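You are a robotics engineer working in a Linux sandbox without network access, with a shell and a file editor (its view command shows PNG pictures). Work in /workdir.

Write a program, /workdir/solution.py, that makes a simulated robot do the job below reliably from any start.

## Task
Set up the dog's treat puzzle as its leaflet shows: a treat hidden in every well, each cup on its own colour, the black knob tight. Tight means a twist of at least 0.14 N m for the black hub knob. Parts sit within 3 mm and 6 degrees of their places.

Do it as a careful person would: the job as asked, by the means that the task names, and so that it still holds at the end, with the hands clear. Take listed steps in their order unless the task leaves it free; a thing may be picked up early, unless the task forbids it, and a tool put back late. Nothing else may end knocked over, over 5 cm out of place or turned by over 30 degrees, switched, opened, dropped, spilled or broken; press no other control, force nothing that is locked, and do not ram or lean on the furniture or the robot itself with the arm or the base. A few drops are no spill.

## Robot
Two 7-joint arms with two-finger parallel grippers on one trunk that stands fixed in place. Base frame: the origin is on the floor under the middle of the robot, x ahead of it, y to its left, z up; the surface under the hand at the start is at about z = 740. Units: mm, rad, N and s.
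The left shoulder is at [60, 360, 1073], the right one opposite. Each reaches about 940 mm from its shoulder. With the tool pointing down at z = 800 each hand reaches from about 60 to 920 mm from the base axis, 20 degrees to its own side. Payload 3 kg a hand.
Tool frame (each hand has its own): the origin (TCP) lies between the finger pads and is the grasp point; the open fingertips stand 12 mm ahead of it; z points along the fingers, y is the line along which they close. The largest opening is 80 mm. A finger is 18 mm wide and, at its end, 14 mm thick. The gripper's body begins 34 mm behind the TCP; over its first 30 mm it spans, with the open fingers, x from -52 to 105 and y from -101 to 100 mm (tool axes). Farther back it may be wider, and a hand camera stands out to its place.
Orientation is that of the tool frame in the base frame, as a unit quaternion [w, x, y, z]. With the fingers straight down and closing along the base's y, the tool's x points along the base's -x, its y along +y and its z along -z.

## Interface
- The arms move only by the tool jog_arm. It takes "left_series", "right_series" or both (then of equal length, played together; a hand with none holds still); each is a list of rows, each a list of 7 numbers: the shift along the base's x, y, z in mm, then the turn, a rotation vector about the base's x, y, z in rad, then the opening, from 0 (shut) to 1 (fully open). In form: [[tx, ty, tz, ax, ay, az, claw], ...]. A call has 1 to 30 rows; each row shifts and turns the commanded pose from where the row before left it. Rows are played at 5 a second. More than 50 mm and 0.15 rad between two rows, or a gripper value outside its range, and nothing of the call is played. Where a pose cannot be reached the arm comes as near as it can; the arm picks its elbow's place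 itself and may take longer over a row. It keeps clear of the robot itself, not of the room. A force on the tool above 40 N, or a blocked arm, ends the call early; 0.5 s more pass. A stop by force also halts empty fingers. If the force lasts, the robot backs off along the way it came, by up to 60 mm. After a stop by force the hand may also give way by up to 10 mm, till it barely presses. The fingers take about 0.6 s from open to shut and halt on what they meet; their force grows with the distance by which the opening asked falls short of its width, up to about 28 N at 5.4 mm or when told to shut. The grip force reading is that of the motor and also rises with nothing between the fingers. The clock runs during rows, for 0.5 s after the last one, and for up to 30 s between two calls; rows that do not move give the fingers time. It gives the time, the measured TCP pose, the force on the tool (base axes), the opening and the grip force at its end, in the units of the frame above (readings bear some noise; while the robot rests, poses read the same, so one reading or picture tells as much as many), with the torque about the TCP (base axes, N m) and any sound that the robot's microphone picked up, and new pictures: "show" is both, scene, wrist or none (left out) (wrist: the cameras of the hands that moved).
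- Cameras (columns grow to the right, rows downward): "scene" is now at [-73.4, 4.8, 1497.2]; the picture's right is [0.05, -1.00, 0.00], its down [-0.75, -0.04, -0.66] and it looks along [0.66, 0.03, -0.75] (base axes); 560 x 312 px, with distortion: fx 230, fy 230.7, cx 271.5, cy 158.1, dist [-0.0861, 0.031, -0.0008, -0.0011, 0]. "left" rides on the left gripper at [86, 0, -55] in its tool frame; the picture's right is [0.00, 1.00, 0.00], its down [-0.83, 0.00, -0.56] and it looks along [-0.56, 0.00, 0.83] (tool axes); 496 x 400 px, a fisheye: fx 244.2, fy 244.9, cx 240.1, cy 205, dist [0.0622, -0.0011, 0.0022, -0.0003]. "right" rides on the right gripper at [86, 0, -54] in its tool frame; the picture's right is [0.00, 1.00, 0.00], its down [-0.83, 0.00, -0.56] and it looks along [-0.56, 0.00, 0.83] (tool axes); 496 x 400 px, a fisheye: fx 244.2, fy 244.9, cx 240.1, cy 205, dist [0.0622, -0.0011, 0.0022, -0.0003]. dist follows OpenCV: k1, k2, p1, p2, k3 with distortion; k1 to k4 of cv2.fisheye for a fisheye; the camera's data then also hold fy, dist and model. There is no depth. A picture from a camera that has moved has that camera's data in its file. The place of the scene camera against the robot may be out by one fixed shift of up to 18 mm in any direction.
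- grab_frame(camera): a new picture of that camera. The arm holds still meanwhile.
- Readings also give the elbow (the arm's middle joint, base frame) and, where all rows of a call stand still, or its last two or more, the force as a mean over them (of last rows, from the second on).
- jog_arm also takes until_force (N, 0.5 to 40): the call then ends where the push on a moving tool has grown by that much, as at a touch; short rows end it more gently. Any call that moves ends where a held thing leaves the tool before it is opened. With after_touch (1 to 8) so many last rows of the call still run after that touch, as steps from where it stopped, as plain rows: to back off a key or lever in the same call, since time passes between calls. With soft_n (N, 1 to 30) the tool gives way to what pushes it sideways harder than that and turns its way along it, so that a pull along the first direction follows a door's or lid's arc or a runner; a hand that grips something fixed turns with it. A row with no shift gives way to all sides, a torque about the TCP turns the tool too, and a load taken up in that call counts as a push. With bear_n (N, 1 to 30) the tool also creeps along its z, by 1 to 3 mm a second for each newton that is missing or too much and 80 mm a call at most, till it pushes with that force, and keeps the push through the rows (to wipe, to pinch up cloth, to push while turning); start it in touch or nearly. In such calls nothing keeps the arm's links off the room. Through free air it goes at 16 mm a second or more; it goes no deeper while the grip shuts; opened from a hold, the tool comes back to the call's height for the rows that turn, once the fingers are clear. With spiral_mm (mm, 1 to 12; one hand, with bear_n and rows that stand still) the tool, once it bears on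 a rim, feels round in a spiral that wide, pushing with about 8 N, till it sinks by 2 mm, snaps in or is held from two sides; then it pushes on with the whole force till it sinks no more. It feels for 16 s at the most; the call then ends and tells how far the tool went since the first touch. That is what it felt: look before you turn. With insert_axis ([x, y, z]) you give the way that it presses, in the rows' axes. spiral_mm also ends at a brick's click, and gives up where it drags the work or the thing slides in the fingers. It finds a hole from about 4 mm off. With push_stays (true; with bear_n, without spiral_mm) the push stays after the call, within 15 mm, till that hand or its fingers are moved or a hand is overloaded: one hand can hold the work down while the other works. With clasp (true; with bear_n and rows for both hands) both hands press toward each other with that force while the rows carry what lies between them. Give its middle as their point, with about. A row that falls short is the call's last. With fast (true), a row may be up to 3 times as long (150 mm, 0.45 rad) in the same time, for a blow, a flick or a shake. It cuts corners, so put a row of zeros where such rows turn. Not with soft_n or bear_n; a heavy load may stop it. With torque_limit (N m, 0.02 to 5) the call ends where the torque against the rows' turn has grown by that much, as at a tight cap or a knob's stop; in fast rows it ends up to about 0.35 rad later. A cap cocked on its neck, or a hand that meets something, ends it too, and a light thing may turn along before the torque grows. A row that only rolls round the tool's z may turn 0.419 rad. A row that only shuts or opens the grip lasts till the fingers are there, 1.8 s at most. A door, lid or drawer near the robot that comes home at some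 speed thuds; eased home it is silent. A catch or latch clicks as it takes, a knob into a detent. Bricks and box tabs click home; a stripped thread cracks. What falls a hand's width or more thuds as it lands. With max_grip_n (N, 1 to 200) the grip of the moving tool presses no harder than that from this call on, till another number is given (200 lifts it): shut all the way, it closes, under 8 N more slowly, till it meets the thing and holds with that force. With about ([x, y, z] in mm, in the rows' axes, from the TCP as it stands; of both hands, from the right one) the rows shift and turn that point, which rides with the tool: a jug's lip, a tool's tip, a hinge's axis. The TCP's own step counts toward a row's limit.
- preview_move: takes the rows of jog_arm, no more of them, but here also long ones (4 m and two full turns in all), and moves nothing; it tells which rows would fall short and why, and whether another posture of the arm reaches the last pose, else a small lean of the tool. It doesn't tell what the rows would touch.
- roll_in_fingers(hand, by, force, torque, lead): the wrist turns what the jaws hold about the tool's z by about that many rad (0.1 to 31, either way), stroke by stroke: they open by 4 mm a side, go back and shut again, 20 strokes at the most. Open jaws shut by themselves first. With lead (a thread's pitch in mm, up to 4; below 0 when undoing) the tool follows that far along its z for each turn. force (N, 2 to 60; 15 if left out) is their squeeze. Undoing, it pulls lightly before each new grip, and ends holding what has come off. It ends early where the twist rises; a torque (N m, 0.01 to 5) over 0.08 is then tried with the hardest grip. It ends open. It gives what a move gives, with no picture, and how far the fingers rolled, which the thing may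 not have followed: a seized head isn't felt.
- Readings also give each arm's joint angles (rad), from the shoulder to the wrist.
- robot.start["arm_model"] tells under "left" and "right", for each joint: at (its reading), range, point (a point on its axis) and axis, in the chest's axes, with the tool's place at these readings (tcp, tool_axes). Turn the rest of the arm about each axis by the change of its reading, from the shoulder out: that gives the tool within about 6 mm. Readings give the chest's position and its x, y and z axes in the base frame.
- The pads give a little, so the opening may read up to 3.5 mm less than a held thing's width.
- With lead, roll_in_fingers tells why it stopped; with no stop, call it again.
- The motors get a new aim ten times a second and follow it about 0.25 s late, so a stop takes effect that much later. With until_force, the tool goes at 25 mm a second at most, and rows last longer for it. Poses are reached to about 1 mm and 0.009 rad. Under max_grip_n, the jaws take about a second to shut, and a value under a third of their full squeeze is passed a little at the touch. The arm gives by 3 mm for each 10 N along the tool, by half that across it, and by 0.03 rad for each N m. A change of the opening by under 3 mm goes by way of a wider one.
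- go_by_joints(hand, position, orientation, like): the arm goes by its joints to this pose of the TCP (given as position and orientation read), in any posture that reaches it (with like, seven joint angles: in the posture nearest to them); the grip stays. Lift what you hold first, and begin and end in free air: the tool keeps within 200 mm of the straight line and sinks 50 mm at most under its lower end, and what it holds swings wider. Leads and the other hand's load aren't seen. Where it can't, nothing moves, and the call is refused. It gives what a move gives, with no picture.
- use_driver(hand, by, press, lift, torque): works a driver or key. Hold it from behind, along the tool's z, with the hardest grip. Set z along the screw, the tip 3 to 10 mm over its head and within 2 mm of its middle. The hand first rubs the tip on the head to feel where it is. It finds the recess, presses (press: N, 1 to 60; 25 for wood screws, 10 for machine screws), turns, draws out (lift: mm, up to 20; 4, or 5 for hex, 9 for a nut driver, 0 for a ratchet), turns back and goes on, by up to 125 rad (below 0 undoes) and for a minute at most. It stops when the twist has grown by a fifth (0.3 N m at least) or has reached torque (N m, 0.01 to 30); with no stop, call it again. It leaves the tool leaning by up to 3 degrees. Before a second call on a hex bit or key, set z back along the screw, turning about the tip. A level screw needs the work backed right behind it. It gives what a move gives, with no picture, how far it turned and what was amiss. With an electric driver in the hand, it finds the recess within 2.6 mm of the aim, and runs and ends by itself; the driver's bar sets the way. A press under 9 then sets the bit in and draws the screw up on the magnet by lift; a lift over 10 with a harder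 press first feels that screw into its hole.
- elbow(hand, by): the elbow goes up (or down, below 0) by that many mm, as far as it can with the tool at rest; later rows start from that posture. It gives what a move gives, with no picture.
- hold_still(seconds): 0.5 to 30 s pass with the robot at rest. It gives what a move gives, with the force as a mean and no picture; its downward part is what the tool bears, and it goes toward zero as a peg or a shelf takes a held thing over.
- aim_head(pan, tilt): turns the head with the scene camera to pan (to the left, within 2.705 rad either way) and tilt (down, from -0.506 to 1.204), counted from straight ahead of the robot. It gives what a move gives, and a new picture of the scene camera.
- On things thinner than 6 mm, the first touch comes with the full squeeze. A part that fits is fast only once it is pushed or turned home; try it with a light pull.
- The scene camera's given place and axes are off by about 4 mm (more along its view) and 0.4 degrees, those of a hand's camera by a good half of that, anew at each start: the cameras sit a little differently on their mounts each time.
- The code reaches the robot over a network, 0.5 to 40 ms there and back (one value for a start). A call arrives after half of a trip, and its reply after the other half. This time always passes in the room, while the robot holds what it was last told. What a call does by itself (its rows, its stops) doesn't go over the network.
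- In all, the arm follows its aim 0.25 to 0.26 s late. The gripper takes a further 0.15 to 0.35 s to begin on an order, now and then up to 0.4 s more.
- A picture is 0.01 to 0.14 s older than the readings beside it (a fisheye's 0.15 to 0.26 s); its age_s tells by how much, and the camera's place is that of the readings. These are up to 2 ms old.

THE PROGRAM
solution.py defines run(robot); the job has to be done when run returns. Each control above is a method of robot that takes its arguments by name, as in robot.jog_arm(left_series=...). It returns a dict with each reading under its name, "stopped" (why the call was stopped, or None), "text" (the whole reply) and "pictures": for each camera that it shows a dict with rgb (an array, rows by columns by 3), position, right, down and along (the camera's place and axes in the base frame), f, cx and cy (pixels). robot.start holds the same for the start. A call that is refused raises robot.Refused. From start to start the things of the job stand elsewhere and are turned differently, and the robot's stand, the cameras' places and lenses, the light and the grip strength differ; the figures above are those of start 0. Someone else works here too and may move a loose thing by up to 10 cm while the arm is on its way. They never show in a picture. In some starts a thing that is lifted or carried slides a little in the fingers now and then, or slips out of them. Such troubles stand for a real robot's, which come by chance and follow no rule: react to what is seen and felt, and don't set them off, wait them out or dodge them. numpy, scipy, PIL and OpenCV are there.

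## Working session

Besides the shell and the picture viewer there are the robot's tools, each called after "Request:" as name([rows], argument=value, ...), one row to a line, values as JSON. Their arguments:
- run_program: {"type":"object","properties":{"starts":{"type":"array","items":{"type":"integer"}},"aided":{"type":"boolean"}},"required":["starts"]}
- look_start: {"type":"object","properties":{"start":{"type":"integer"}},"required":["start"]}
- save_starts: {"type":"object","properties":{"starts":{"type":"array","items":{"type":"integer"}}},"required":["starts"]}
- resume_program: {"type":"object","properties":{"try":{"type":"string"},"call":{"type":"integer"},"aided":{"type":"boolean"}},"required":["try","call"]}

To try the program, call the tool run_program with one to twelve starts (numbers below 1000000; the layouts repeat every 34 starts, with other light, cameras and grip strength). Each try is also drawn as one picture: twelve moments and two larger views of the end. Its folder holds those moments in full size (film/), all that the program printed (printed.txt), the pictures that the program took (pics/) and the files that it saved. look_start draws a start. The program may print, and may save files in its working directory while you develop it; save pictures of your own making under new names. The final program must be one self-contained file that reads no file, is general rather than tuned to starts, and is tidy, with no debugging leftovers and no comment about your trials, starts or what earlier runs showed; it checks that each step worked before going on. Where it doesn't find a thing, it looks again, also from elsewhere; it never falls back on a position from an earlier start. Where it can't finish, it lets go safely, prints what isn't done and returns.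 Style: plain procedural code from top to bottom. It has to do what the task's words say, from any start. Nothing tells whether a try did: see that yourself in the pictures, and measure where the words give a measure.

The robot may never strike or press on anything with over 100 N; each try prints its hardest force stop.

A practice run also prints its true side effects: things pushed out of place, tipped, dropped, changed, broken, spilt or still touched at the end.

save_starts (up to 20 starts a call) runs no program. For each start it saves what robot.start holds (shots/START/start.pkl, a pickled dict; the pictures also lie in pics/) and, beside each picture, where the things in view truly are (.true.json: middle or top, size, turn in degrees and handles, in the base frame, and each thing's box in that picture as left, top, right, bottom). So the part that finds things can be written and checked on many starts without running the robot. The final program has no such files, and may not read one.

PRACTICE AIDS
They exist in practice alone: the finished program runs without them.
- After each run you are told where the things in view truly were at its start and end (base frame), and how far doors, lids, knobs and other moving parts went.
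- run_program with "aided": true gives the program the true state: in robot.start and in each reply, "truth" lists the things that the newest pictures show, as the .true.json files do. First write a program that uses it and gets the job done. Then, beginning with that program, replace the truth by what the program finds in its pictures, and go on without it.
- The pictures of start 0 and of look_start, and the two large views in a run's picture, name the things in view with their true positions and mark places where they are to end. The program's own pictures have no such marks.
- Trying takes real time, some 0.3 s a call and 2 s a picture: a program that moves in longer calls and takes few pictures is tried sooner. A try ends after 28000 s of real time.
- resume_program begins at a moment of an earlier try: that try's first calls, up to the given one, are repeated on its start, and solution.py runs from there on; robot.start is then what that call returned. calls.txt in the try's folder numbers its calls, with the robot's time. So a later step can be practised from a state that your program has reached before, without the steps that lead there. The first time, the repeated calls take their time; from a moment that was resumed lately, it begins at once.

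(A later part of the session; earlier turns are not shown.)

```bash
cd /workdir; cat > truthlib.py <<'E'
import json,glob,pickle
def truth(i):
    out=[]
    for c in ['scene','right','left']:
        for t in json.load(open(f'/workdir/shots/{i}/pics/000_{c}.true.json'))['things']:
            if not any(o['name']==t['name'] and o.get('centre')==t.get('centre') for o in out): out.append(t)
    return out
E
python3 -c "
from truthlib import *
import collections
for i in list(range(36))+[68]:
    T=truth(i)
    s=pickle.load(open(f'shots/{i}/start.pkl','rb'))
    print(i,len(T),[int(v) for v in s['left_position']],[int(v) for v in s['right_position']],s['pictures']['scene']['position'],s['head pan, tilt'])
    print('    ',' | '.join(f\"{t['name'].split()[0][:3]} {int(t['centre'][0])},{int(t['centre'][1])},{int(t['centre'][2])}\"+(f\" y{int(t['yaw'])}\" if t['name'][0] in 'op' else '')+(f\" T{t['tilt']}\" if t['tilt'] else '') for t in T if t['tilt'] or t['name'][0] in 'pw' or t['centre'][0]>760))
"
```

```text
0 16 [552, 351, 1053] [556, -156, 1038] [ -73.4    4.8 1497.2] [0.052, 0.853]
     liv 446,48,751 T90 | red 808,-280,762 T15 | gre 880,-207,757 | whi 498,-183,771 | whi 484,-139,771 | pur 710,352,759 y-90
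1 16 [567, 205, 1093] [526, -242, 1078] [ -75.     7.2 1495.1] [0.08, 0.874]
     liv 447,147,751 T90 | whi 783,-266,771 | whi 782,-323,760 T87 | pur 710,252,759 y-90
2 16 [537, 202, 1028] [504, -264, 1058] [ -71.9    4.2 1499.3] [0.045, 0.829]
     yel 770,-228,766 | gre 770,-303,766 | whi 828,-363,762 | whi 496,-150,762 | pur 760,302,759 y-90 | bla 845,-207,756 T36
3 16 [485, 213, 1097] [465, -250, 1075] [-7.2100e+01 -4.0000e-01  1.4989e+03] [-0.005, 0.834]
     liv 550,96,752 T34 | red 820,-153,766 | gre 820,-303,766 | whi 598,-22,771 | whi 885,-288,771 | pur 810,302,759 y-90
4 16 [653, 174, 1063] [497, -247, 1084] [ -73.6   -7.8 1497.3] [-0.086, 0.852]
     liv 442,67,751 T90 | gre 897,-393,757 | whi 625,-213,771 | whi 873,-276,762 | pur 710,252,759 y-90
5 16 [510, 141, 996] [549, -321, 1062] [ -77.1    7.8 1492.7] [0.089, 0.904]
     liv 446,-114,751 T90 | liv 446,-237,752 T53 | yel 804,-313,763 T17 | whi 449,9,762 | whi 379,-33,762 | pur 710,302,759 y-90 | bla 783,-233,757
6 16 [676, 168, 1067] [625, -314, 1072] [ -73.1  -11.9 1498.6] [-0.131, 0.838]
     red 820,-203,766 | yel 820,-278,766 | whi 573,-317,771 | whi 878,-331,771 | pur 810,252,759 y-90
7 16 [479, 70, 997] [569, -395, 1087] [ -76.9   -5.5 1492.7] [-0.065, 0.902]
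     liv 449,-148,752 T32 | yel 852,-384,757 | ora 805,238,761 y149 T13 | whi 519,-344,771 | whi 504,-124,771 | pur 710,202,759 y-90
8 16 [466, 261, 1046] [487, -202, 1077] [-7.1600e+01 -1.0000e+00  1.4995e+03] [-0.012, 0.827]
     liv 500,123,752 T34 | red 850,-236,763 T20 | yel 770,-228,766 | gre 856,-329,762 T16 | whi 561,-235,771 | whi 499,-225,762 | pur 760,302,759 y-90
9 16 [578, 271, 1042] [544, -181, 1083] [ -71.3   13.3 1501.5] [0.141, 0.806]
     liv 547,44,751 T90 | red 903,-182,763 T18 | gre 820,-203,766 | ora 537,278,760 y-52 T10 | whi 579,-115,771 | ora 545,349,761 y-80 T13 | whi 725,-133,771 | pur 810,402,759 y-90
10 16 [473, 231, 1101] [570, -155, 1003] [ -77.8   16.1 1493.2] [0.185, 0.897]
     liv 444,224,751 T90 | liv 442,56,751 T90 | yel 887,-125,757 | gre 886,-229,757 | whi 463,-52,771 | whi 507,-40,771 | pur 710,402,759 y-90
11 16 [594, 274, 1094] [483, -221, 995] [-7.1300e+01  4.0000e-01  1.5001e+03] [0.005, 0.822]
     liv 497,156,751 T90 | red 497,-237,763 T17 | yel 854,-352,763 T17 | gre 850,-248,763 T20 | whi 846,-417,762 | whi 568,-193,771 | pur 760,252,759 y-90
12 16 [663, 188, 1037] [601, -248, 1059] [ -74.   -10.6 1497.2] [-0.117, 0.852]
     red 770,-203,766 | yel 900,-306,757 | whi 675,-213,771 | ora 503,267,762 y-177 T22 | whi 545,-73,771 | pur 760,252,759 y-90
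13 16 [556, 184, 999] [594, -340, 1063] [ -74.2    9.5 1496.6] [0.105, 0.859]
     red 770,-203,766 | yel 856,-362,762 T15 | gre 858,-288,762 T14 | whi 511,-286,771 | ora 486,87,760 y144 T10 | whi 498,-238,762 | pur 760,252,759 y-90
14 16 [474, 275, 1002] [487, -190, 1075] [ -71.9   -3.7 1499.2] [-0.04, 0.831]
     liv 856,312,751 T90 | yel 770,-228,766 | gre 850,-320,763 T20 | ora 488,221,760 y-24 T11 | whi 523,-256,771 | ora 503,322,762 y150 T17 | whi 871,-210,751 T87 | pur 760,302,759 y-90 | bla 500,-70,754 T26
15 16 [435, 284, 1052] [619, -212, 1090] [ -73.6    7.5 1497.1] [0.082, 0.853]
     red 770,-103,766 | yel 921,-208,757 | gre 854,-164,763 T17 | whi 675,-113,771 | whi 520,-222,771 | pur 502,213,758 y-156 T9 | bla 500,-111,754 T25
16 16 [526, 223, 1051] [623, -257, 1004] [ -73.7    3.9 1496.6] [0.042, 0.859]
     gre 805,-267,762 T16 | whi 407,-21,762 | whi 625,-233,771 | pur 710,302,759 y-90
17 16 [533, 220, 1001] [477, -189, 1082] [ -76.3   -2.1 1493.2] [-0.024, 0.897]
     yel 807,-269,762 T15 | gre 788,-333,766 | whi 398,-82,762 | whi 476,-315,771 | pur 710,252,759 y-90
18 16 [581, 330, 1016] [604, -244, 1020] [-7.4100e+01  4.0000e-01  1.4961e+03] [0.005, 0.864]
     red 805,-285,762 T16 | whi 465,-158,771 | ora 443,313,761 y115 T12 | whi 793,-366,762 | pur 710,302,759 y-90
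19 16 [500, 176, 1095] [545, -247, 1026] [-7.1400e+01 -8.0000e-01  1.4999e+03] [-0.009, 0.822]
     liv 539,119,751 T90 | liv 540,-52,751 T90 | yel 905,-308,762 T16 | gre 820,-303,766 | whi 725,-163,771 | whi 438,-28,762 | pur 810,302,759 y-90
20 16 [582, 177, 999] [536, -284, 1060] [ -76.1   10.3 1494.3] [0.117, 0.885]
     red 805,-292,762 T17 | ora 449,204,762 y-76 T14 | whi 377,-84,762 | whi 445,-49,762 | pur 710,302,759 y-90
21 16 [459, 374, 1029] [482, -50, 1037] [ -74.4   18.1 1498.2] [0.199, 0.843]
     liv 546,-17,752 T51 | yel 820,-178,766 | gre 884,-243,766 | whi 488,133,762 | whi 613,-229,771 | pur 810,352,759 y-90
22 16 [479, 72, 1043] [434, -304, 998] [ -74.9  -14.9 1496.8] [-0.166, 0.857]
     liv 443,-3,751 T90 | gre 818,-346,757 | whi 417,-86,751 T87 | whi 468,-279,771 | pur 710,202,759 y-90
23 16 [538, 173, 1069] [489, -243, 1096] [ -76.9  -16.1 1494.3] [-0.183, 0.885]
     yel 892,-350,757 | whi 493,-108,771 | whi 625,-333,771 | pur 710,202,759 y-90
24 16 [523, 213, 1066] [585, -336, 1007] [ -75.7   -7.  1494.3] [-0.079, 0.883]
     liv 446,-95,751 T90 | yel 879,-294,757 | ora 443,209,761 y129 T12 | whi 498,3,771 | whi 816,-279,762 | pur 710,252,759 y-90
25 16 [611, 198, 1072] [481, -326, 999] [ -74.1   -7.6 1496.5] [-0.084, 0.86]
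     red 896,-315,757 | yel 770,-328,766 | whi 675,-263,771 | ora 502,214,762 y104 T16 | whi 675,-333,771 | pur 760,202,759 y-90
26 16 [479, 308, 1005] [567, -116, 1098] [ -74.    38.7 1508.6] [0.407, 0.731]
     yel 770,-128,766 | gre 835,-210,766 | whi 463,95,762 | whi 847,-147,762 | pur 760,402,759 y-90
27 16 [613, 316, 1018] [545, -183, 997] [ -74.9   16.6 1497. ] [0.183, 0.855]
     liv 498,142,751 T90 | red 770,-103,766 | yel 770,-178,766 | gre 857,-230,762 T15 | whi 569,-133,771 | whi 877,-156,762 | pur 760,352,759 y-90
28 16 [522, 338, 1065] [563, -199, 1006] [ -70.7    4.1 1501. ] [0.044, 0.812]
     red 820,-103,766 | yel 906,-197,762 T16 | gre 820,-253,766 | ora 535,354,759 y90 T11 | whi 725,-113,771 | whi 600,-158,771 | pur 810,352,759 y-90 | bla 550,-52,754 T25
29 16 [491, 268, 1045] [479, -72, 1031] [ -73.5    9.9 1497.6] [0.11, 0.848]
     red 770,-53,766 | yel 770,-128,766 | gre 770,-203,766 | ora 495,261,761 y-55 T12 | whi 463,41,762 | whi 559,-139,771 | pur 760,402,759 y-90
30 16 [638, 228, 1050] [455, -311, 1035] [ -74.2   -1.9 1496. ] [-0.021, 0.866]
     red 859,-371,762 T14 | yel 770,-278,766 | gre 770,-353,766 | whi 457,-216,762 | whi 870,-287,762 | pur 760,252,759 y-90
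31 16 [580, 205, 1005] [550, -266, 1093] [-7.6300e+01 -1.0000e+00  1.4933e+03] [-0.012, 0.897]
     ora 845,320,755 y-150 | whi 804,-254,762 | whi 322,-95,762 | pur 710,302,759 y-90
32 16 [580, 223, 1080] [569, -177, 1030] [ -72.6    1.8 1498.2] [0.019, 0.841]
     liv 497,249,751 T90 | liv 500,67,752 T34 | liv 500,-37,752 T34 | yel 770,-278,766 | gre 770,-353,766 | whi 927,-365,762 | whi 543,-131,771 | pur 760,252,759 y-90
33 16 [505, 160, 1041] [486, -316, 1029] [ -75.5    2.1 1494.3] [0.024, 0.885]
     red 770,-253,766 | yel 770,-328,766 | gre 770,-403,766 | ora 486,128,760 y-47 T10 | whi 953,-307,762 | ora 494,210,761 y-17 T13 | whi 838,-414,771 | pur 760,202,759 y-90
34 16 [465, 288, 1079] [489, -159, 1064] [ -76.4   14.3 1494.7] [0.161, 0.881]
     liv 446,48,751 T90 | red 808,-280,762 T15 | gre 880,-207,757 | whi 498,-183,771 | whi 484,-139,771 | pur 710,352,759 y-90
35 16 [612, 305, 1026] [632, -284, 1068] [ -74.7   -5.3 1495.6] [-0.059, 0.871]
     liv 447,147,751 T90 | whi 783,-266,771 | whi 782,-323,760 T87 | pur 710,252,759 y-90
68 16 [460, 312, 1079] [601, -166, 1081] [ -75.    12.2 1496.1] [0.136, 0.866]
     liv 446,48,751 T90 | red 808,-280,762 T15 | gre 880,-207,757 | whi 498,-183,771 | whi 484,-139,771 | pur 710,352,759 y-90
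```

Request:
look_start(start=4)

```text
time: 0.0
left_position: [653.0, 174.7, 1063.2]
left_orientation: [0.0, 0.0, 1.0, 0.0]
left_ft_force: [-0.1, 0.7, 0.5]
left_wrist_torque: [0.04, -0.02, -0.04]
left_grip_width: 80.0
left_finger_force: 0.1
left_joint angles: [0.23, 0.227, 0.079, 1.792, -0.019, 1.122, 0.316]
left_elbow: [206.3, 319.8, 1362.2]
right_position: [497.5, -247.7, 1084.6]
right_orientation: [0.0, 0.0, 1.0, 0.0]
right_ft_force: [0.5, 0.0, 0.5]
right_wrist_torque: [-0.04, 0.01, -0.04]
right_grip_width: 79.9
right_finger_force: 0.0
right_joint angles: [0.101, -0.3, 0.141, 2.358, 0.047, 1.082, 0.215]
right_elbow: [42.2, -347.4, 1399.7]
chest position: [-0.1, 0.2, 1073.1]
chest axes: [[1.0, -0.0002, 0.0], [0.0002, 1.0, 0.0], [0.0, 0.0, 1.0]]
head pan, tilt: [-0.086, 0.852]
pictures: runs/003_start4/pics/000_scene.png, runs/003_start4/pics/000_right.png, runs/003_start4/pics/000_left.png
```

View /workdir/runs/003_start4/pics/000_right.png

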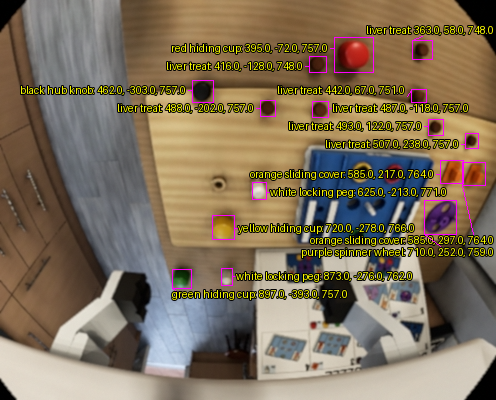

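```bash
cd /workdir; cat > camlib.py <<'E'
import numpy as np, cv2, json, pickle
def load(png):
    c=json.load(open(png.replace('.png','.json')))
    c={k:(np.array(v) if isinstance(v,list) else v) for k,v in c.items()}
    c['rgb']=cv2.imread(png)[:,:,::-1].copy()
    return c
def axes(c):
    A=np.array([c['right'],c['down'],c['along']],float)
    u,_,vt=np.linalg.svd(A); return u@vt
def project(c,P):
    P=np.asarray(P,float); q=(P-c['position'])@axes(c).T
    x,y,z=q[...,0],q[...,1],q[...,2]; k=c['dist']
    if c['model']=='fisheye':
        r=np.hypot(x,y)+1e-9; t=np.arctan2(r,z); t2=t*t
        d=t*(1+t2*(k[0]+t2*(k[1]+t2*(k[2]+t2*k[3]))))/r
        u,v=x*d,y*d
    else:
        x=x/z;y=y/z;r2=x*x+y*y; g=1+r2*(k[0]+r2*(k[1]+r2*k[4]))
        u=x*g+2*k[2]*x*y+k[3]*(r2+2*x*x); v=y*g+k[2]*(r2+2*y*y)+2*k[3]*x*y
    return np.stack([c['cx']+c['f']*u,c['cy']+c['fy']*v],-1)
def rays(c,px):
    px=np.asarray(px,float); u=(px[...,0]-c['cx'])/c['f']; v=(px[...,1]-c['cy'])/c['fy']; k=c['dist']
    if c['model']=='fisheye':
        d=np.hypot(u,v)+1e-9; t=d.copy()
        for _ in range(12):
            t2=t*t; t=d/(1+t2*(k[0]+t2*(k[1]+t2*(k[2]+t2*k[3]))))
        q=np.stack([np.sin(t)*u/d,np.sin(t)*v/d,np.cos(t)],-1)
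    else:
        x,y=u.copy(),v.copy()
        for _ in range(15):
            r2=x*x+y*y; g=1+r2*(k[0]+r2*(k[1]+r2*k[4]))
            x,y=(u-2*k[2]*x*y-k[3]*(r2+2*x*x))/g,(v-k[2]*(r2+2*y*y)-2*k[3]*x*y)/g
        q=np.stack([x,y,np.ones_like(x)],-1); q/=np.linalg.norm(q,axis=-1,keepdims=True)
    return q@axes(c)
def onplane(c,px,z):
    d=rays(c,px); return c['position']+d*((z-c['position'][2])/d[...,2])[...,None]
def tri(obs):
    A=np.zeros((3,3));b=np.zeros(3)
    for c,px in obs:
        d=rays(c,np.array(px,float)); M=np.eye(3)-np.outer(d,d); A+=M;b+=M@c['position']
    P=np.linalg.solve(A,b); return P,[np.round(project(c,P)-px,1) for c,px in obs]
def ortho(c,o,ex,ey,w,h,s):
    # picture of a plane: o centre, ex right, ey down; s px/mm
    a,b=np.meshgrid((np.arange(int(w*s))-w*s/2+.5)/s,(np.arange(int(h*s))-h*s/2+.5)/s)
    P=np.array(o)+a[...,None]*np.array(ex)+b[...,None]*np.array(ey)
    m=project(c,P).astype(np.float32)
    return cv2.remap(c['rgb'],m[...,0],m[...,1],cv2.INTER_CUBIC)
def save(p,rgb): cv2.imwrite(p,np.ascontiguousarray(rgb[:,:,::-1]))
E
python3 -c "
from camlib import *
S,R,L=[load(f'shots/0/pics/000_{c}.png') for c in ['scene','right','left']]
print(onplane(S,np.array([[666,368],[912,374],[686,476],[866,484],[482,522],[1066,550],[550,368],[1033,382],[1130,752],[1040,340]])/3,np.array([745,745,770,770,749,749,749,749,740,740])))
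print(tri([(S,(852/3,348/3)),(R,(966/3,798/3))]))
print(tri([(S,(884/3,240/3)),(R,(905/3,1080/3))]))
print(tri([(S,(780/3,402/3)),(R,(1213/3,598/3))]))
print(tri([(S,(799/3,453/3)),(R,(1174/3,452/3))]))
print(tri([(S,(751/3,452/3)),(R,(1277/3,462/3))]))
print(tri([(S,(785/3,384/3)),(R,(1148/3,682/3))]))
"
```

```text
[[ 805.91626915  301.12199989  745.        ]
 [ 811.9261259  -111.09934907  745.        ]
 [ 548.34152691  217.65308162  770.        ]
 [ 546.98382948  -33.87593295  770.        ]
 [ 467.77856927  493.09980185  749.        ]
 [ 463.65452058 -302.0357185   749.        ]
 [ 792.83239398  497.31141657  749.        ]
 [ 799.31759661 -310.18929682  749.        ]
 [ 199.8959318  -329.91581279  740.        ]
 [ 924.31740049 -345.05732479  740.        ]]
(array([797.73247115,  -8.87768137, 807.01344368]), [array([-0. , -0.2]), array([-0.1, -0.4])])
(array([894.79547294, -51.4474027 , 940.63253308]), [array([-0.1,  0.1]), array([-0.1,  0.2])])
(array([646.72847171,  91.52736023, 822.83120454]), [array([0.1, 0.4]), array([0.4, 1. ])])
(array([581.09137233,  61.34304716, 791.76474888]), [array([-0.1, -0.2]), array([-0.3, -0.5])])
(array([581.4225214 , 128.95335184, 790.24358659]), [array([-0.1, -0.3]), array([-0.4, -0.7])])
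(array([719.73801448,  91.8704296 , 795.57847858]), [array([-0. , -0.2]), array([-0.2, -0.5])])
```

```bash
cd /workdir; cat > xbase.py <<'E'
import numpy as np, cv2, pickle
from scipy.spatial.transform import Rotation as Rot
DOWN=Rot.from_quat([0,1,0,0])
S={}
def note(r):
    S['r']=r; return r
def pose(h):
    r=S['r']; q=r[h+'_orientation']
    return np.array(r[h+'_position'],float),Rot.from_quat([q[1],q[2],q[3],q[0]])
def ori(yaw=0,pitch=0,roll=0):
    return Rot.from_euler('z',yaw,degrees=True)*Rot.from_euler('y',-pitch,degrees=True)*Rot.from_euler('x',roll,degrees=True)*DOWN
def brief(h):
    r=S['r']; p,R=pose(h)
    return f"t={r['time']} p={p} rv={np.round((R*DOWN.inv()).as_rotvec(degrees=True),1)} F={r[h+'_ft_force']} T={r[h+'_wrist_torque']} w={r[h+'_grip_width']} gf={r[h+'_finger_force']} stop={r['stopped']}"
def move(h,p=None,R=None,g=None,step=45,extra=0,**kw):
    robot=S['robot']; p0,R0=pose(h)
    p=p0 if p is None else np.array(p,float); R=R0 if R is None else R
    if g is not None: S[h]=g
    g=S[h]
    d=p-p0; rv=(R*R0.inv()).as_rotvec()
    n=max(1,int(np.ceil(max(np.linalg.norm(d)/step,np.linalg.norm(rv)/0.14))))
    rows=[[*(d/n),*(rv/n),g]]*n+[[0,0,0,0,0,0,g]]*extra
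    rows=[[float(v) for v in r] for r in rows]
    for i in range(0,len(rows),30):
        r=note(robot.jog_arm(**{h+'_series':rows[i:i+30]},**kw))
        if r['stopped']: break
    print(h,'->',np.round(p,1),brief(h))
    return r
def snap(h):
    r=S['robot'].grab_frame(camera=h); return r['pictures'][h]
def begin(robot):
    S['robot']=robot; note(robot.start); S['left']=S['right']=1.0
E
cat > x1.py <<'E'
def run(robot):
    begin(robot)
    move('right',[500,-350,1050])
    n=np.array([0.81,0,-0.59]); up=np.array([0.59,0,0.81])
    Q0=np.array([797.,0,807.])
    R=ori(0,33)
    off=R.apply([-86,0,55])
    move('left',[600,250,1080],R)
    for s,ys in [(165,[240,140,40,-50]),(85,[40,140,240]),(5,[190,-10])]:
        for y in ys:
            cam=Q0+up*s+[0,y,0]-n*(135 if s>10 else 150)
            r=move('left',cam+off,R)
            snap('left')
    print(r['text'])
    print(r.keys())
    move('left',[620,95,1000],ori())
    for p in [[660,95,950],[720,95,900],[640,95,880],[700,180,880],[700,10,880],[620,180,880],[620,10,880]]:
        move('left',p,ori()); snap('left')
    move('left',[620,10,950])
    move('left',[740,352,950]);move('left',[750,352,850]); snap('left')
    move('left',[690,352,830]); snap('left')
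    move('left',[620,397,830]); snap('left')
    move('left',[560,397,830]); snap('left')
    move('left',[560,397,1000])
    for p in [[500,-160,950],[500,-160,850],[450,-160,830],[420,-25,830],[470,-25,830],[630,-180,850],[720,-180,850]]:
        move('right',p,ori()); snap('right')
E
cat xbase.py x1.py > solution.py
```

```text
(no output)
```

Request:
run_program(starts=[0])

```text
start 0: the program ran to its end; ended at 53 s after 60 calls; force stops 0; side effects: none; picture: runs/004_start0/film.png
truly, at the start (base frame, mm): liver treat middle [369.0, 18.0, 748.0], turned 26.0 degrees; liver treat middle [504.0, -88.0, 757.0], turned -47.0 degrees; liver treat middle [446.0, 48.0, 751.0], turned -89.0 degrees; liver treat middle [404.0, 114.0, 748.0], turned -31.0 degrees; liver treat middle [477.0, 184.0, 757.0], turned -15.0 degrees; liver treat middle [475.0, 318.0, 757.0], turned -25.0 degrees; liver treat middle [478.0, 94.0, 757.0], turned 144.0 degrees; red hiding cup middle [808.0, -280.0, 762.0], turned 22.0 degrees; yellow hiding cup middle [720.0, -178.0, 766.0], turned -90.0 degrees; green hiding cup middle [880.0, -207.0, 757.0], turned -149.0 degrees; orange sliding cover middle [384.0, 255.0, 755.0], turned 160.0 degrees; white locking peg middle [498.0, -183.0, 771.0], turned -158.0 degrees; orange sliding cover middle [585.0, 397.0, 764.0], turned -90.0 degrees; white locking peg middle [484.0, -139.0, 771.0], turned 2.0 degrees; purple spinner wheel middle [710.0, 352.0, 759.0], turned -90.0 degrees; black hub knob middle [416.0, -25.0, 749.0], turned 2.0 degrees
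truly, at the end (base frame, mm): liver treat middle [369.0, 18.0, 748.0], turned 26.0 degrees; liver treat middle [504.0, -88.0, 757.0], turned -47.0 degrees; liver treat middle [446.0, 48.0, 751.0], turned -89.0 degrees; liver treat middle [404.0, 114.0, 748.0], turned -31.0 degrees; liver treat middle [477.0, 184.0, 757.0], turned -15.0 degrees; liver treat middle [475.0, 318.0, 757.0], turned -25.0 degrees; liver treat middle [478.0, 94.0, 757.0], turned 144.0 degrees; red hiding cup middle [808.0, -280.0, 762.0], turned 22.0 degrees; yellow hiding cup middle [720.0, -178.0, 766.0], turned -90.0 degrees; green hiding cup middle [880.0, -207.0, 757.0], turned -149.0 degrees; orange sliding cover middle [384.0, 255.0, 755.0], turned 160.0 degrees; white locking peg middle [498.0, -183.0, 771.0], turned -158.0 degrees; orange sliding cover middle [585.0, 397.0, 764.0], turned -90.0 degrees; white locking peg middle [484.0, -139.0, 771.0], turned 2.0 degrees; purple spinner wheel middle [710.0, 352.0, 759.0], turned -90.0 degrees; black hub knob middle [416.0, -25.0, 749.0], turned 2.0 degrees
4 p=[700.8 178.8 878.2] rv=[ 0.   0.2 -0.2] F=[1.2, -0.2, -0.1] T=[-0.01, 0.0, 0.01] w=80.0 gf=0.0 stop=None
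left -> [700.  10. 880.] t=29.5 p=[700.1   9.4 878.9] rv=[ 0.2 -0.1  0.3] F=[0.0, -0.1, 0.5] T=[-0.03, 0.0, 0.0] w=80.0 gf=0.1 stop=None
left -> [620. 180. 880.] t=31.3 p=[620.8 184.7 879.4] rv=[-0.2  0.2 -0.2] F=[0.0, -0.2, -0.9] T=[-0.01, -0.05, -0.02] w=80.0 gf=0.0 stop=None
left -> [620.  10. 880.] t=32.8 p=[620.3   7.7 879.5] rv=[ 0.  -0.2  0. ] F=[-0.4, -0.6, -0.2] T=[0.05, -0.02, 0.04] w=80.0 gf=0.1 stop=None
left -> [620.  10. 950.] t=34.6 p=[621.4  10.6 950.5] rv=[-0.1 -0.2  0. ] F=[0.6, 0.1, -0.8] T=[0.0, 0.01, 0.01] w=80.0 gf=0.1 stop=None
left -> [740. 352. 950.] t=36.9 p=[737.3 348.4 951.7] rv=[-0.3 -0.1 -0.1] F=[-0.9, -1.0, 0.6] T=[0.07, -0.01, 0.01] w=80.0 gf=0.2 stop=None
left -> [750. 352. 850.] t=38.0 p=[751.7 353.4 850.6] rv=[-0.1 -0.2  0. ] F=[0.0, 0.1, 0.0] T=[0.04, -0.03, 0.03] w=80.0 gf=0.1 stop=None
left -> [690. 352. 830.] t=39.0 p=[688.6 351.8 827.7] rv=[-0.1 -0.3  0. ] F=[0.7, 0.5, 0.9] T=[0.01, 0.01, -0.02] w=80.0 gf=0.0 stop=None
left -> [620. 397. 830.] t=40.0 p=[620.  397.9 830.4] rv=[-0.2 -0.3  0. ] F=[0.6, 0.0, 0.6] T=[0.05, 0.02, -0.02] w=80.0 gf=0.0 stop=None
left -> [560. 397. 830.] t=41.0 p=[560.3 396.4 830. ] rv=[-0.1 -0.3  0. ] F=[0.0, -0.1, -0.5] T=[0.01, 0.01, -0.03] w=80.0 gf=0.1 stop=None
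left -> [ 560.  397. 1000.] t=42.4 p=[ 559.3  397.5 1000.7] rv=[-0.1 -0.2  0. ] F=[0.4, 1.1, 0.6] T=[0.01, 0.04, -0.04] w=80.0 gf=0.2 stop=None
right -> [ 500. -160.  950.] t=44.7 p=[ 498.  -162.2  948. ] rv=[0. 0. 0.] F=[-0.8, -0.8, 0.3] T=[-0.01, 0.01, -0.01] w=79.9 gf=0.0 stop=None
right -> [ 500. -160.  850.] t=46.0 p=[ 499.9 -160.3  851.8] rv=[0. 0. 0.] F=[-0.4, 0.1, 0.1] T=[0.0, -0.01, -0.04] w=79.9 gf=0.0 stop=None
right -> [ 450. -160.  830.] t=47.7 p=[ 450.6 -159.8  829.5] rv=[0. 0. 0.] F=[-0.1, -0.2, 0.9] T=[-0.01, 0.01, 0.02] w=79.9 gf=0.1 stop=None
right -> [420. -25. 830.] t=49.1 p=[420.3 -25.3 829.9] rv=[-0.2  0.  -0.1] F=[-0.3, -0.7, -0.3] T=[0.01, -0.04, 0.0] w=79.9 gf=0.0 stop=None
right -> [470. -25. 830.] t=50.1 p=[469.4 -26.  830.1] rv=[0.  0.2 0. ] F=[-0.2, 0.2, -0.5] T=[-0.01, -0.01, 0.01] w=79.9 gf=0.0 stop=None
right -> [ 630. -180.  850.] t=51.7 p=[ 629.3 -177.   851.2] rv=[ 0.2 -0.1  0.3] F=[0.9, -0.3, 0.0] T=[-0.02, -0.01, -0.02] w=79.9 gf=0.0 stop=None
right -> [ 720. -180.  850.] t=52.9 p=[ 721.1 -180.8  849.5] rv=[ 0.   0.1 -0.3] F=[0.0, 0.1, 0.1] T=[0.01, -0.01, 0.01] w=79.9 gf=0.0 stop=None
```

```bash
cd /workdir; ls runs/004_start0 runs/004_start0/pics | tr '\n' ' '; head -c 3000 runs/004_start0/printed.txt; head -8 runs/004_start0/calls.txt; python3 -c "
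from camlib import *
import glob
fs=sorted(glob.glob('runs/004_start0/pics/*_left.png'))
fs=[f for f in fs if '000_' not in f]
ims=[cv2.resize(load(f)['rgb'][::-1,::-1][110:400,70:440].copy(),None,fx=1.8,fy=1.8,interpolation=cv2.INTER_CUBIC) for f in fs[:9]]
save('view/leaf.png',np.vstack([np.hstack(ims[i:i+3]) for i in (0,3,6)]))
"
```

```text
runs/004_start0: calls.txt film film.png pics printed.txt solution.py  runs/004_start0/pics: 000_left.json 000_left.png 000_right.json 000_right.png 000_scene.json 000_scene.png 005_left.json 005_left.png 007_left.json 007_left.png 009_left.json 009_left.png 011_left.json 011_left.png 014_left.json 014_left.png 016_left.json 016_left.png 018_left.json 018_left.png 021_left.json 021_left.png 023_left.json 023_left.png 027_left.json 027_left.png 029_left.json 029_left.png 031_left.json 031_left.png 033_left.json 033_left.png 036_left.json 036_left.png 038_left.json 038_left.png 040_left.json 040_left.png 045_left.json 045_left.png 047_left.json 047_left.png 050_left.json 050_left.png 052_left.json 052_left.png 055_right.json 055_right.png 058_right.json 058_right.png 060_right.json 060_right.png 062_right.json 062_right.png 064_right.json 064_right.png 067_right.json 067_right.png 069_right.json 069_right.png right -> [ 500. -350. 1050.] t=1.6 p=[ 500.4 -348.9 1050.4] rv=[ 0.2 -0.1  0.1] F=[0.4, 0.5, -0.1] T=[-0.03, 0.0, 0.01] w=79.9 gf=0.0 stop=None
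left -> [ 600.  250. 1080.] t=3.1 p=[ 599.8  252.3 1081.4] rv=[  0.1 -32.8   0.1] F=[0.2, 0.1, 0.2] T=[-0.05, 0.03, -0.02] w=80.0 gf=0.1 stop=None
left -> [ 887.1  240.  1021. ] t=5.8 p=[ 884.5  237.2 1021.4] rv=[  0.1 -33.2   0. ] F=[0.6, 0.5, 0.0] T=[0.01, 0.02, 0.01] w=80.0 gf=0.0 stop=None
left -> [ 887.1  140.  1021. ] t=7.1 p=[ 888.9  139.7 1020.1] rv=[  0.1 -33.1  -0.1] F=[-1.0, -1.3, 0.1] T=[0.01, 0.01, 0.0] w=80.0 gf=0.2 stop=None
left -> [ 887.1   40.  1021. ] t=9.1 p=[ 887.1   40.6 1020.5] rv=[ -0.1 -32.9   0. ] F=[-0.5, -0.6, 1.3] T=[0.02, -0.01, -0.02] w=80.0 gf=0.0 stop=None
left -> [ 887.1  -50.  1021. ] t=10.1 p=[ 885.9   17.1 1020.2] rv=[ -0.2 -32.9   0. ] F=[-0.2, 0.3, -0.1] T=[-0.03, 0.0, -0.03] w=80.0 gf=0.1 stop=None
left -> [839.9  40.  956.2] t=12.3 p=[841.2  38.6 956.8] rv=[ -0.1 -32.9   0.1] F=[-0.1, -0.4, 0.5] T=[0.0, 0.02, -0.03] w=80.0 gf=0.1 stop=None
left -> [839.9 140.  956.2] t=14.3 p=[841.2 140.4 955.5] rv=[ -0.2 -33.1   0. ] F=[0.1, 0.4, -0.2] T=[0.0, -0.01, 0.01] w=80.0 gf=0.0 stop=None
left -> [839.9 240.  956.2] t=16.2 p=[839.8 240.6 954.2] rv=[  0.3 -33.2  -0.2] F=[-0.5, -0.4, 0.0] T=[-0.01, 0.02, 0.0] w=80.0 gf=0.1 stop=None
left -> [780.5 190.  900.3] t=18.1 p=[779.8 191.3 902.9] rv=[ -0.1 -32.6   0. ] F=[-0.2, 0.0, 0.2] T=[0.03, 0.04, -0.05] w=80.0 gf=0.1 stop=None
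left -> [780.5 -10.  900.3] t=19.9 p=[779.5 -10.2 898.1] rv=[ -0.1 -33.    0.1] F=[0.0, -0.3, 0.2] T=[-0.01, -0.02, 0.02] w=80.0 gf=0.0 stop=None
time: 19.9
left_position: [779.5, -10.2, 898.1]
left_orientation: [0.284, -0.001, 0.959, -0.001]
left_ft_force: [0.0, -0.3, 0.2]
left_wrist_torque: [-0.01, -0.02, 0.02]
left_grip_width: 80.0
left_finger_force: 0.0
left_joint angles: [0.618, 0.838, -0.173, 1.44, -0.407, 0.394, 0.876]
left_elbow: [304.1, 202.7, 1223.9]
right_position: [500.6, -349.1, 1050.3]
right_orientation: [0.0, 0.001, 1.0, 0.0]
right_ft_force: [0.1, -0.2, -0.4]
right_wrist_torque: [0.01, -0.06, -0.01]
right_grip_width: 79.9
right_finger_force: 0.0
right_joint angles: [0.148, -0.298, -0.117, 2.449, -0.042, 0.99, 0.059]
right_elbow: [47.4, -370.9, 1401.4]
left joints allow a turn about the tool's z of: [4.887, -1.92]
chest position: [-0.1, -0.2, 1072.9]
chest axes: [[1.0, -0.0002, 0.0], [0.0002, 1.0, 0.0001], [0.0, -0.0001, 1.0]]
head pan, tilt: [0.052, 0.853]
dict_keys(['stopped', 'text', 'time', 'left_position', 'left_orientation', 'left_ft_force', 'left_wrist_torque', 'left_grip_width', 'left_finger_force', 'left_joint angles', 'left_elbow', 'right_position', 'right_orientation', 'right_ft_force', 'right_wrist_torque', 'right_grip_width', 'right_finger_force', 'right_joint angles', 'right_elbow', "left joints allow a turn about the tool's z of", 'chest position', 'chest axes', 'head pan, tilt', 'pictures'])
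left -> [ 620.   95. 1000.] t=21.5 p=[ 621.6   92.1 1000.7] rv=[ 0.  -0.5 -0.3] F=[01 1.6 s jog_arm
2 3.1 s jog_arm
3 5.8 s jog_arm
4 5.8 s grab_frame
5 7.1 s jog_arm
6 7.2 s grab_frame
7 9.1 s jog_arm
8 9.1 s grab_frame
```

View /workdir/view/leaf.png

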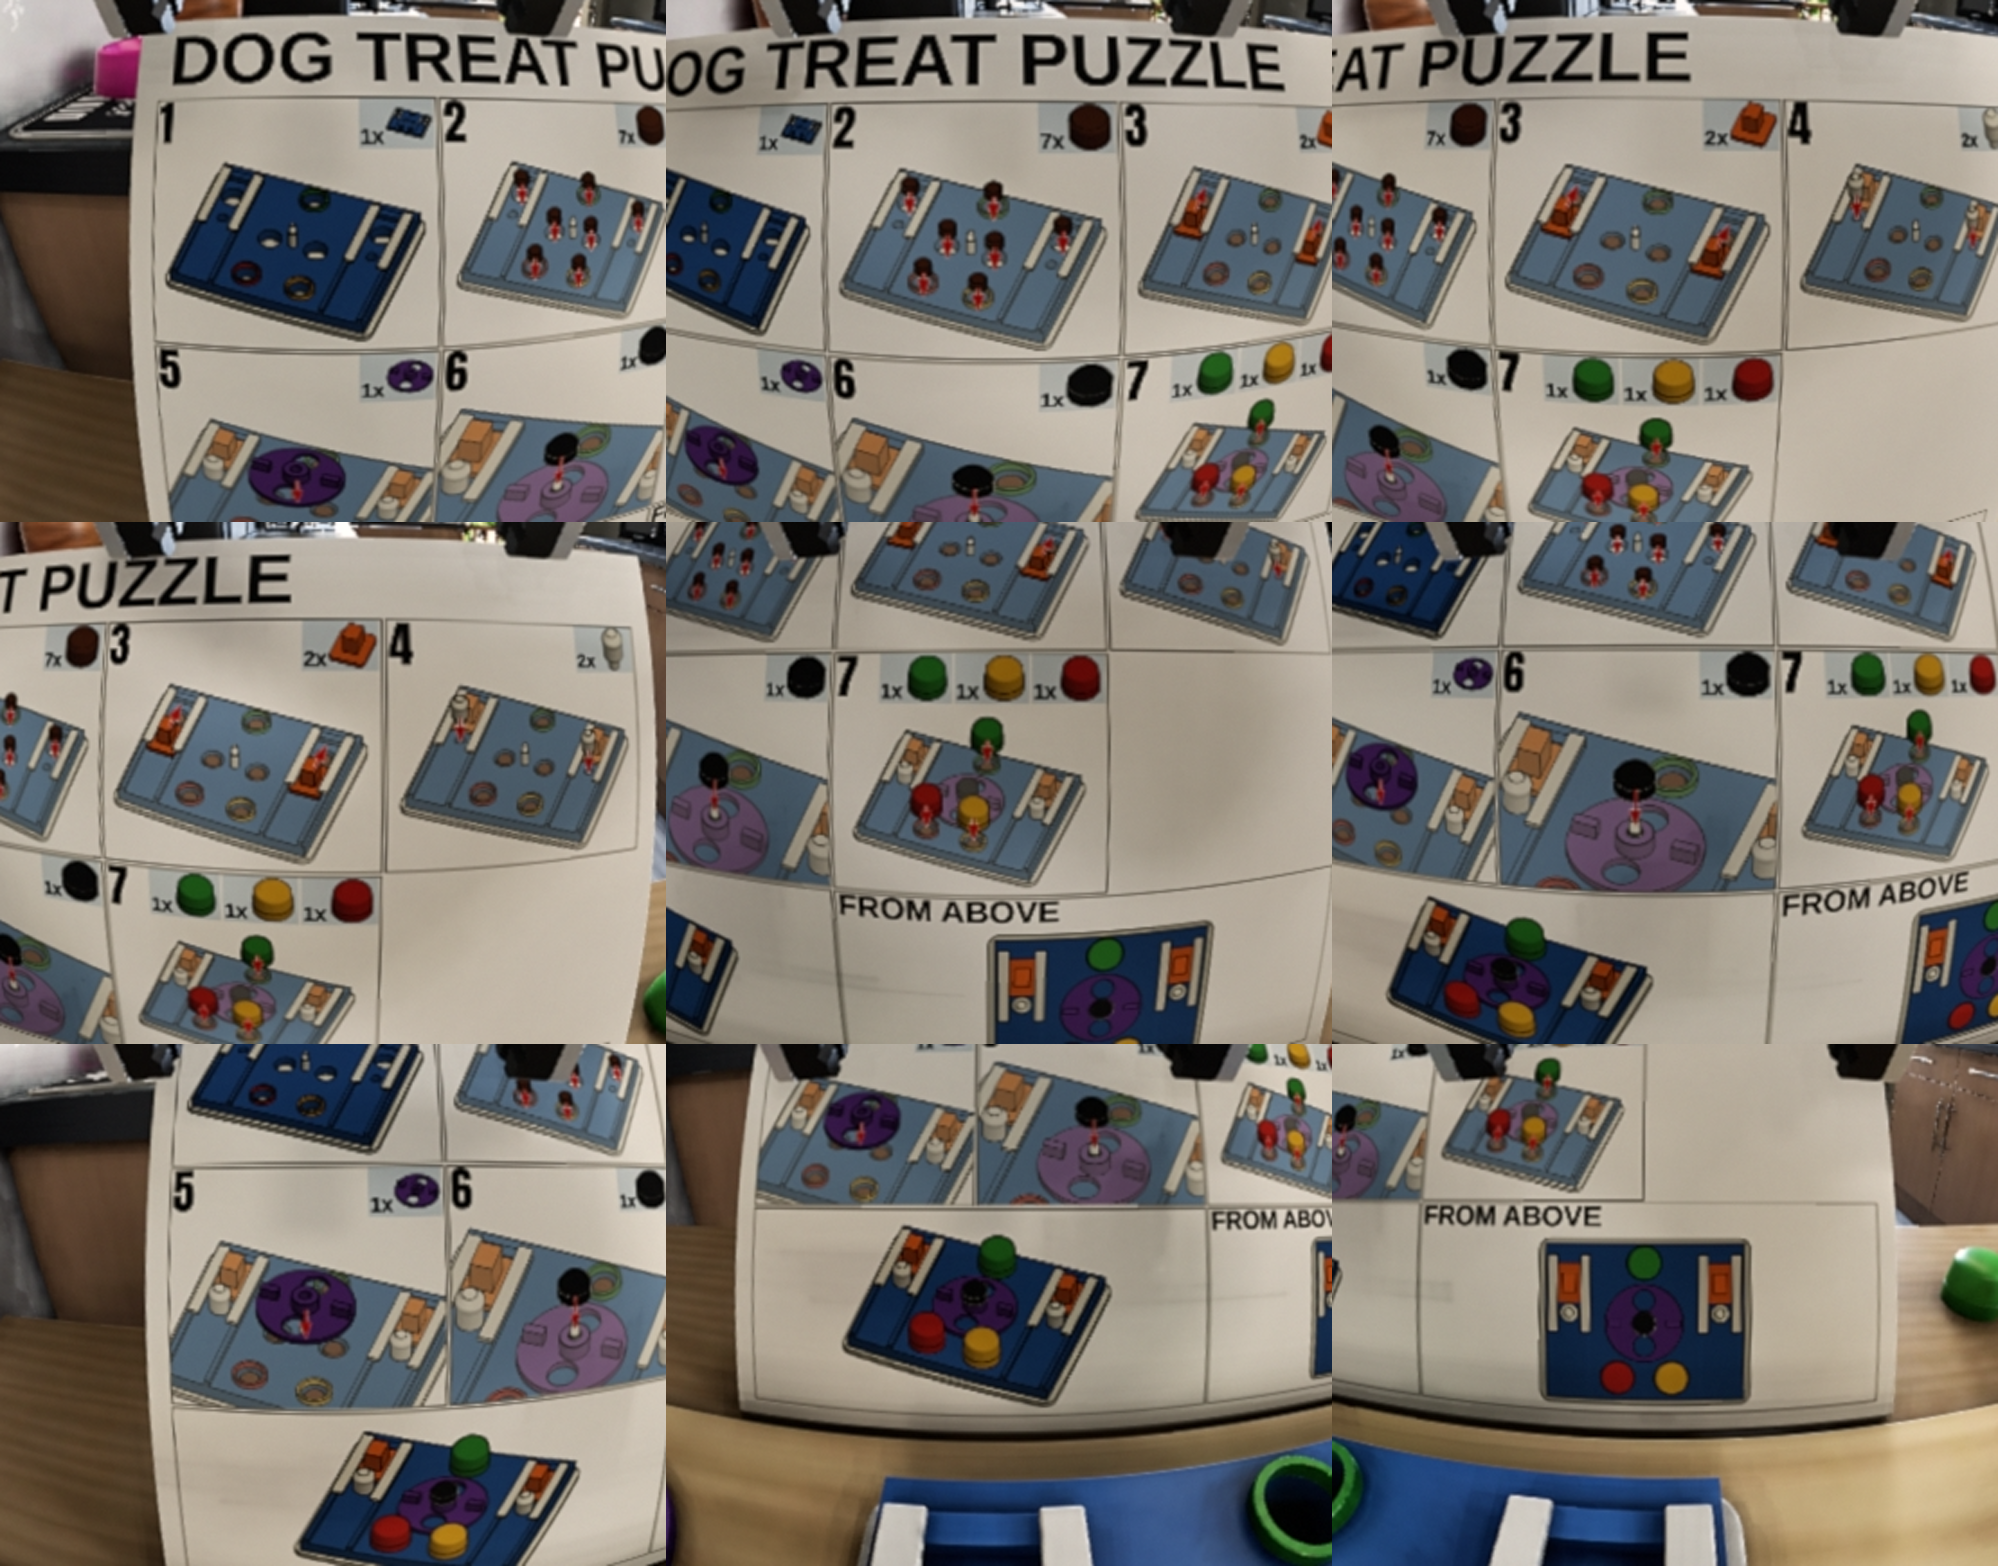

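```bash
cd /workdir; python3 -c "
from camlib import *
d='runs/004_start0/pics/'
def g(n,k=1.6): return cv2.resize(load(d+n+'.png')['rgb'][::-1,::-1][60:400,40:460].copy(),None,fx=k,fy=k,interpolation=cv2.INTER_CUBIC)
a=[g(n) for n in ['027_left','029_left','031_left','033_left','036_left','038_left']]
save('view/a.png',np.vstack([np.hstack(a[i:i+3]) for i in (0,3)]))
a=[g(n) for n in ['045_left','047_left','050_left','052_left','058_right','060_right','062_right','064_right','069_right']]
save('view/b.png',np.vstack([np.hstack(a[i:i+3]) for i in (0,3,6)]))
"
```

```text
(no output)
```

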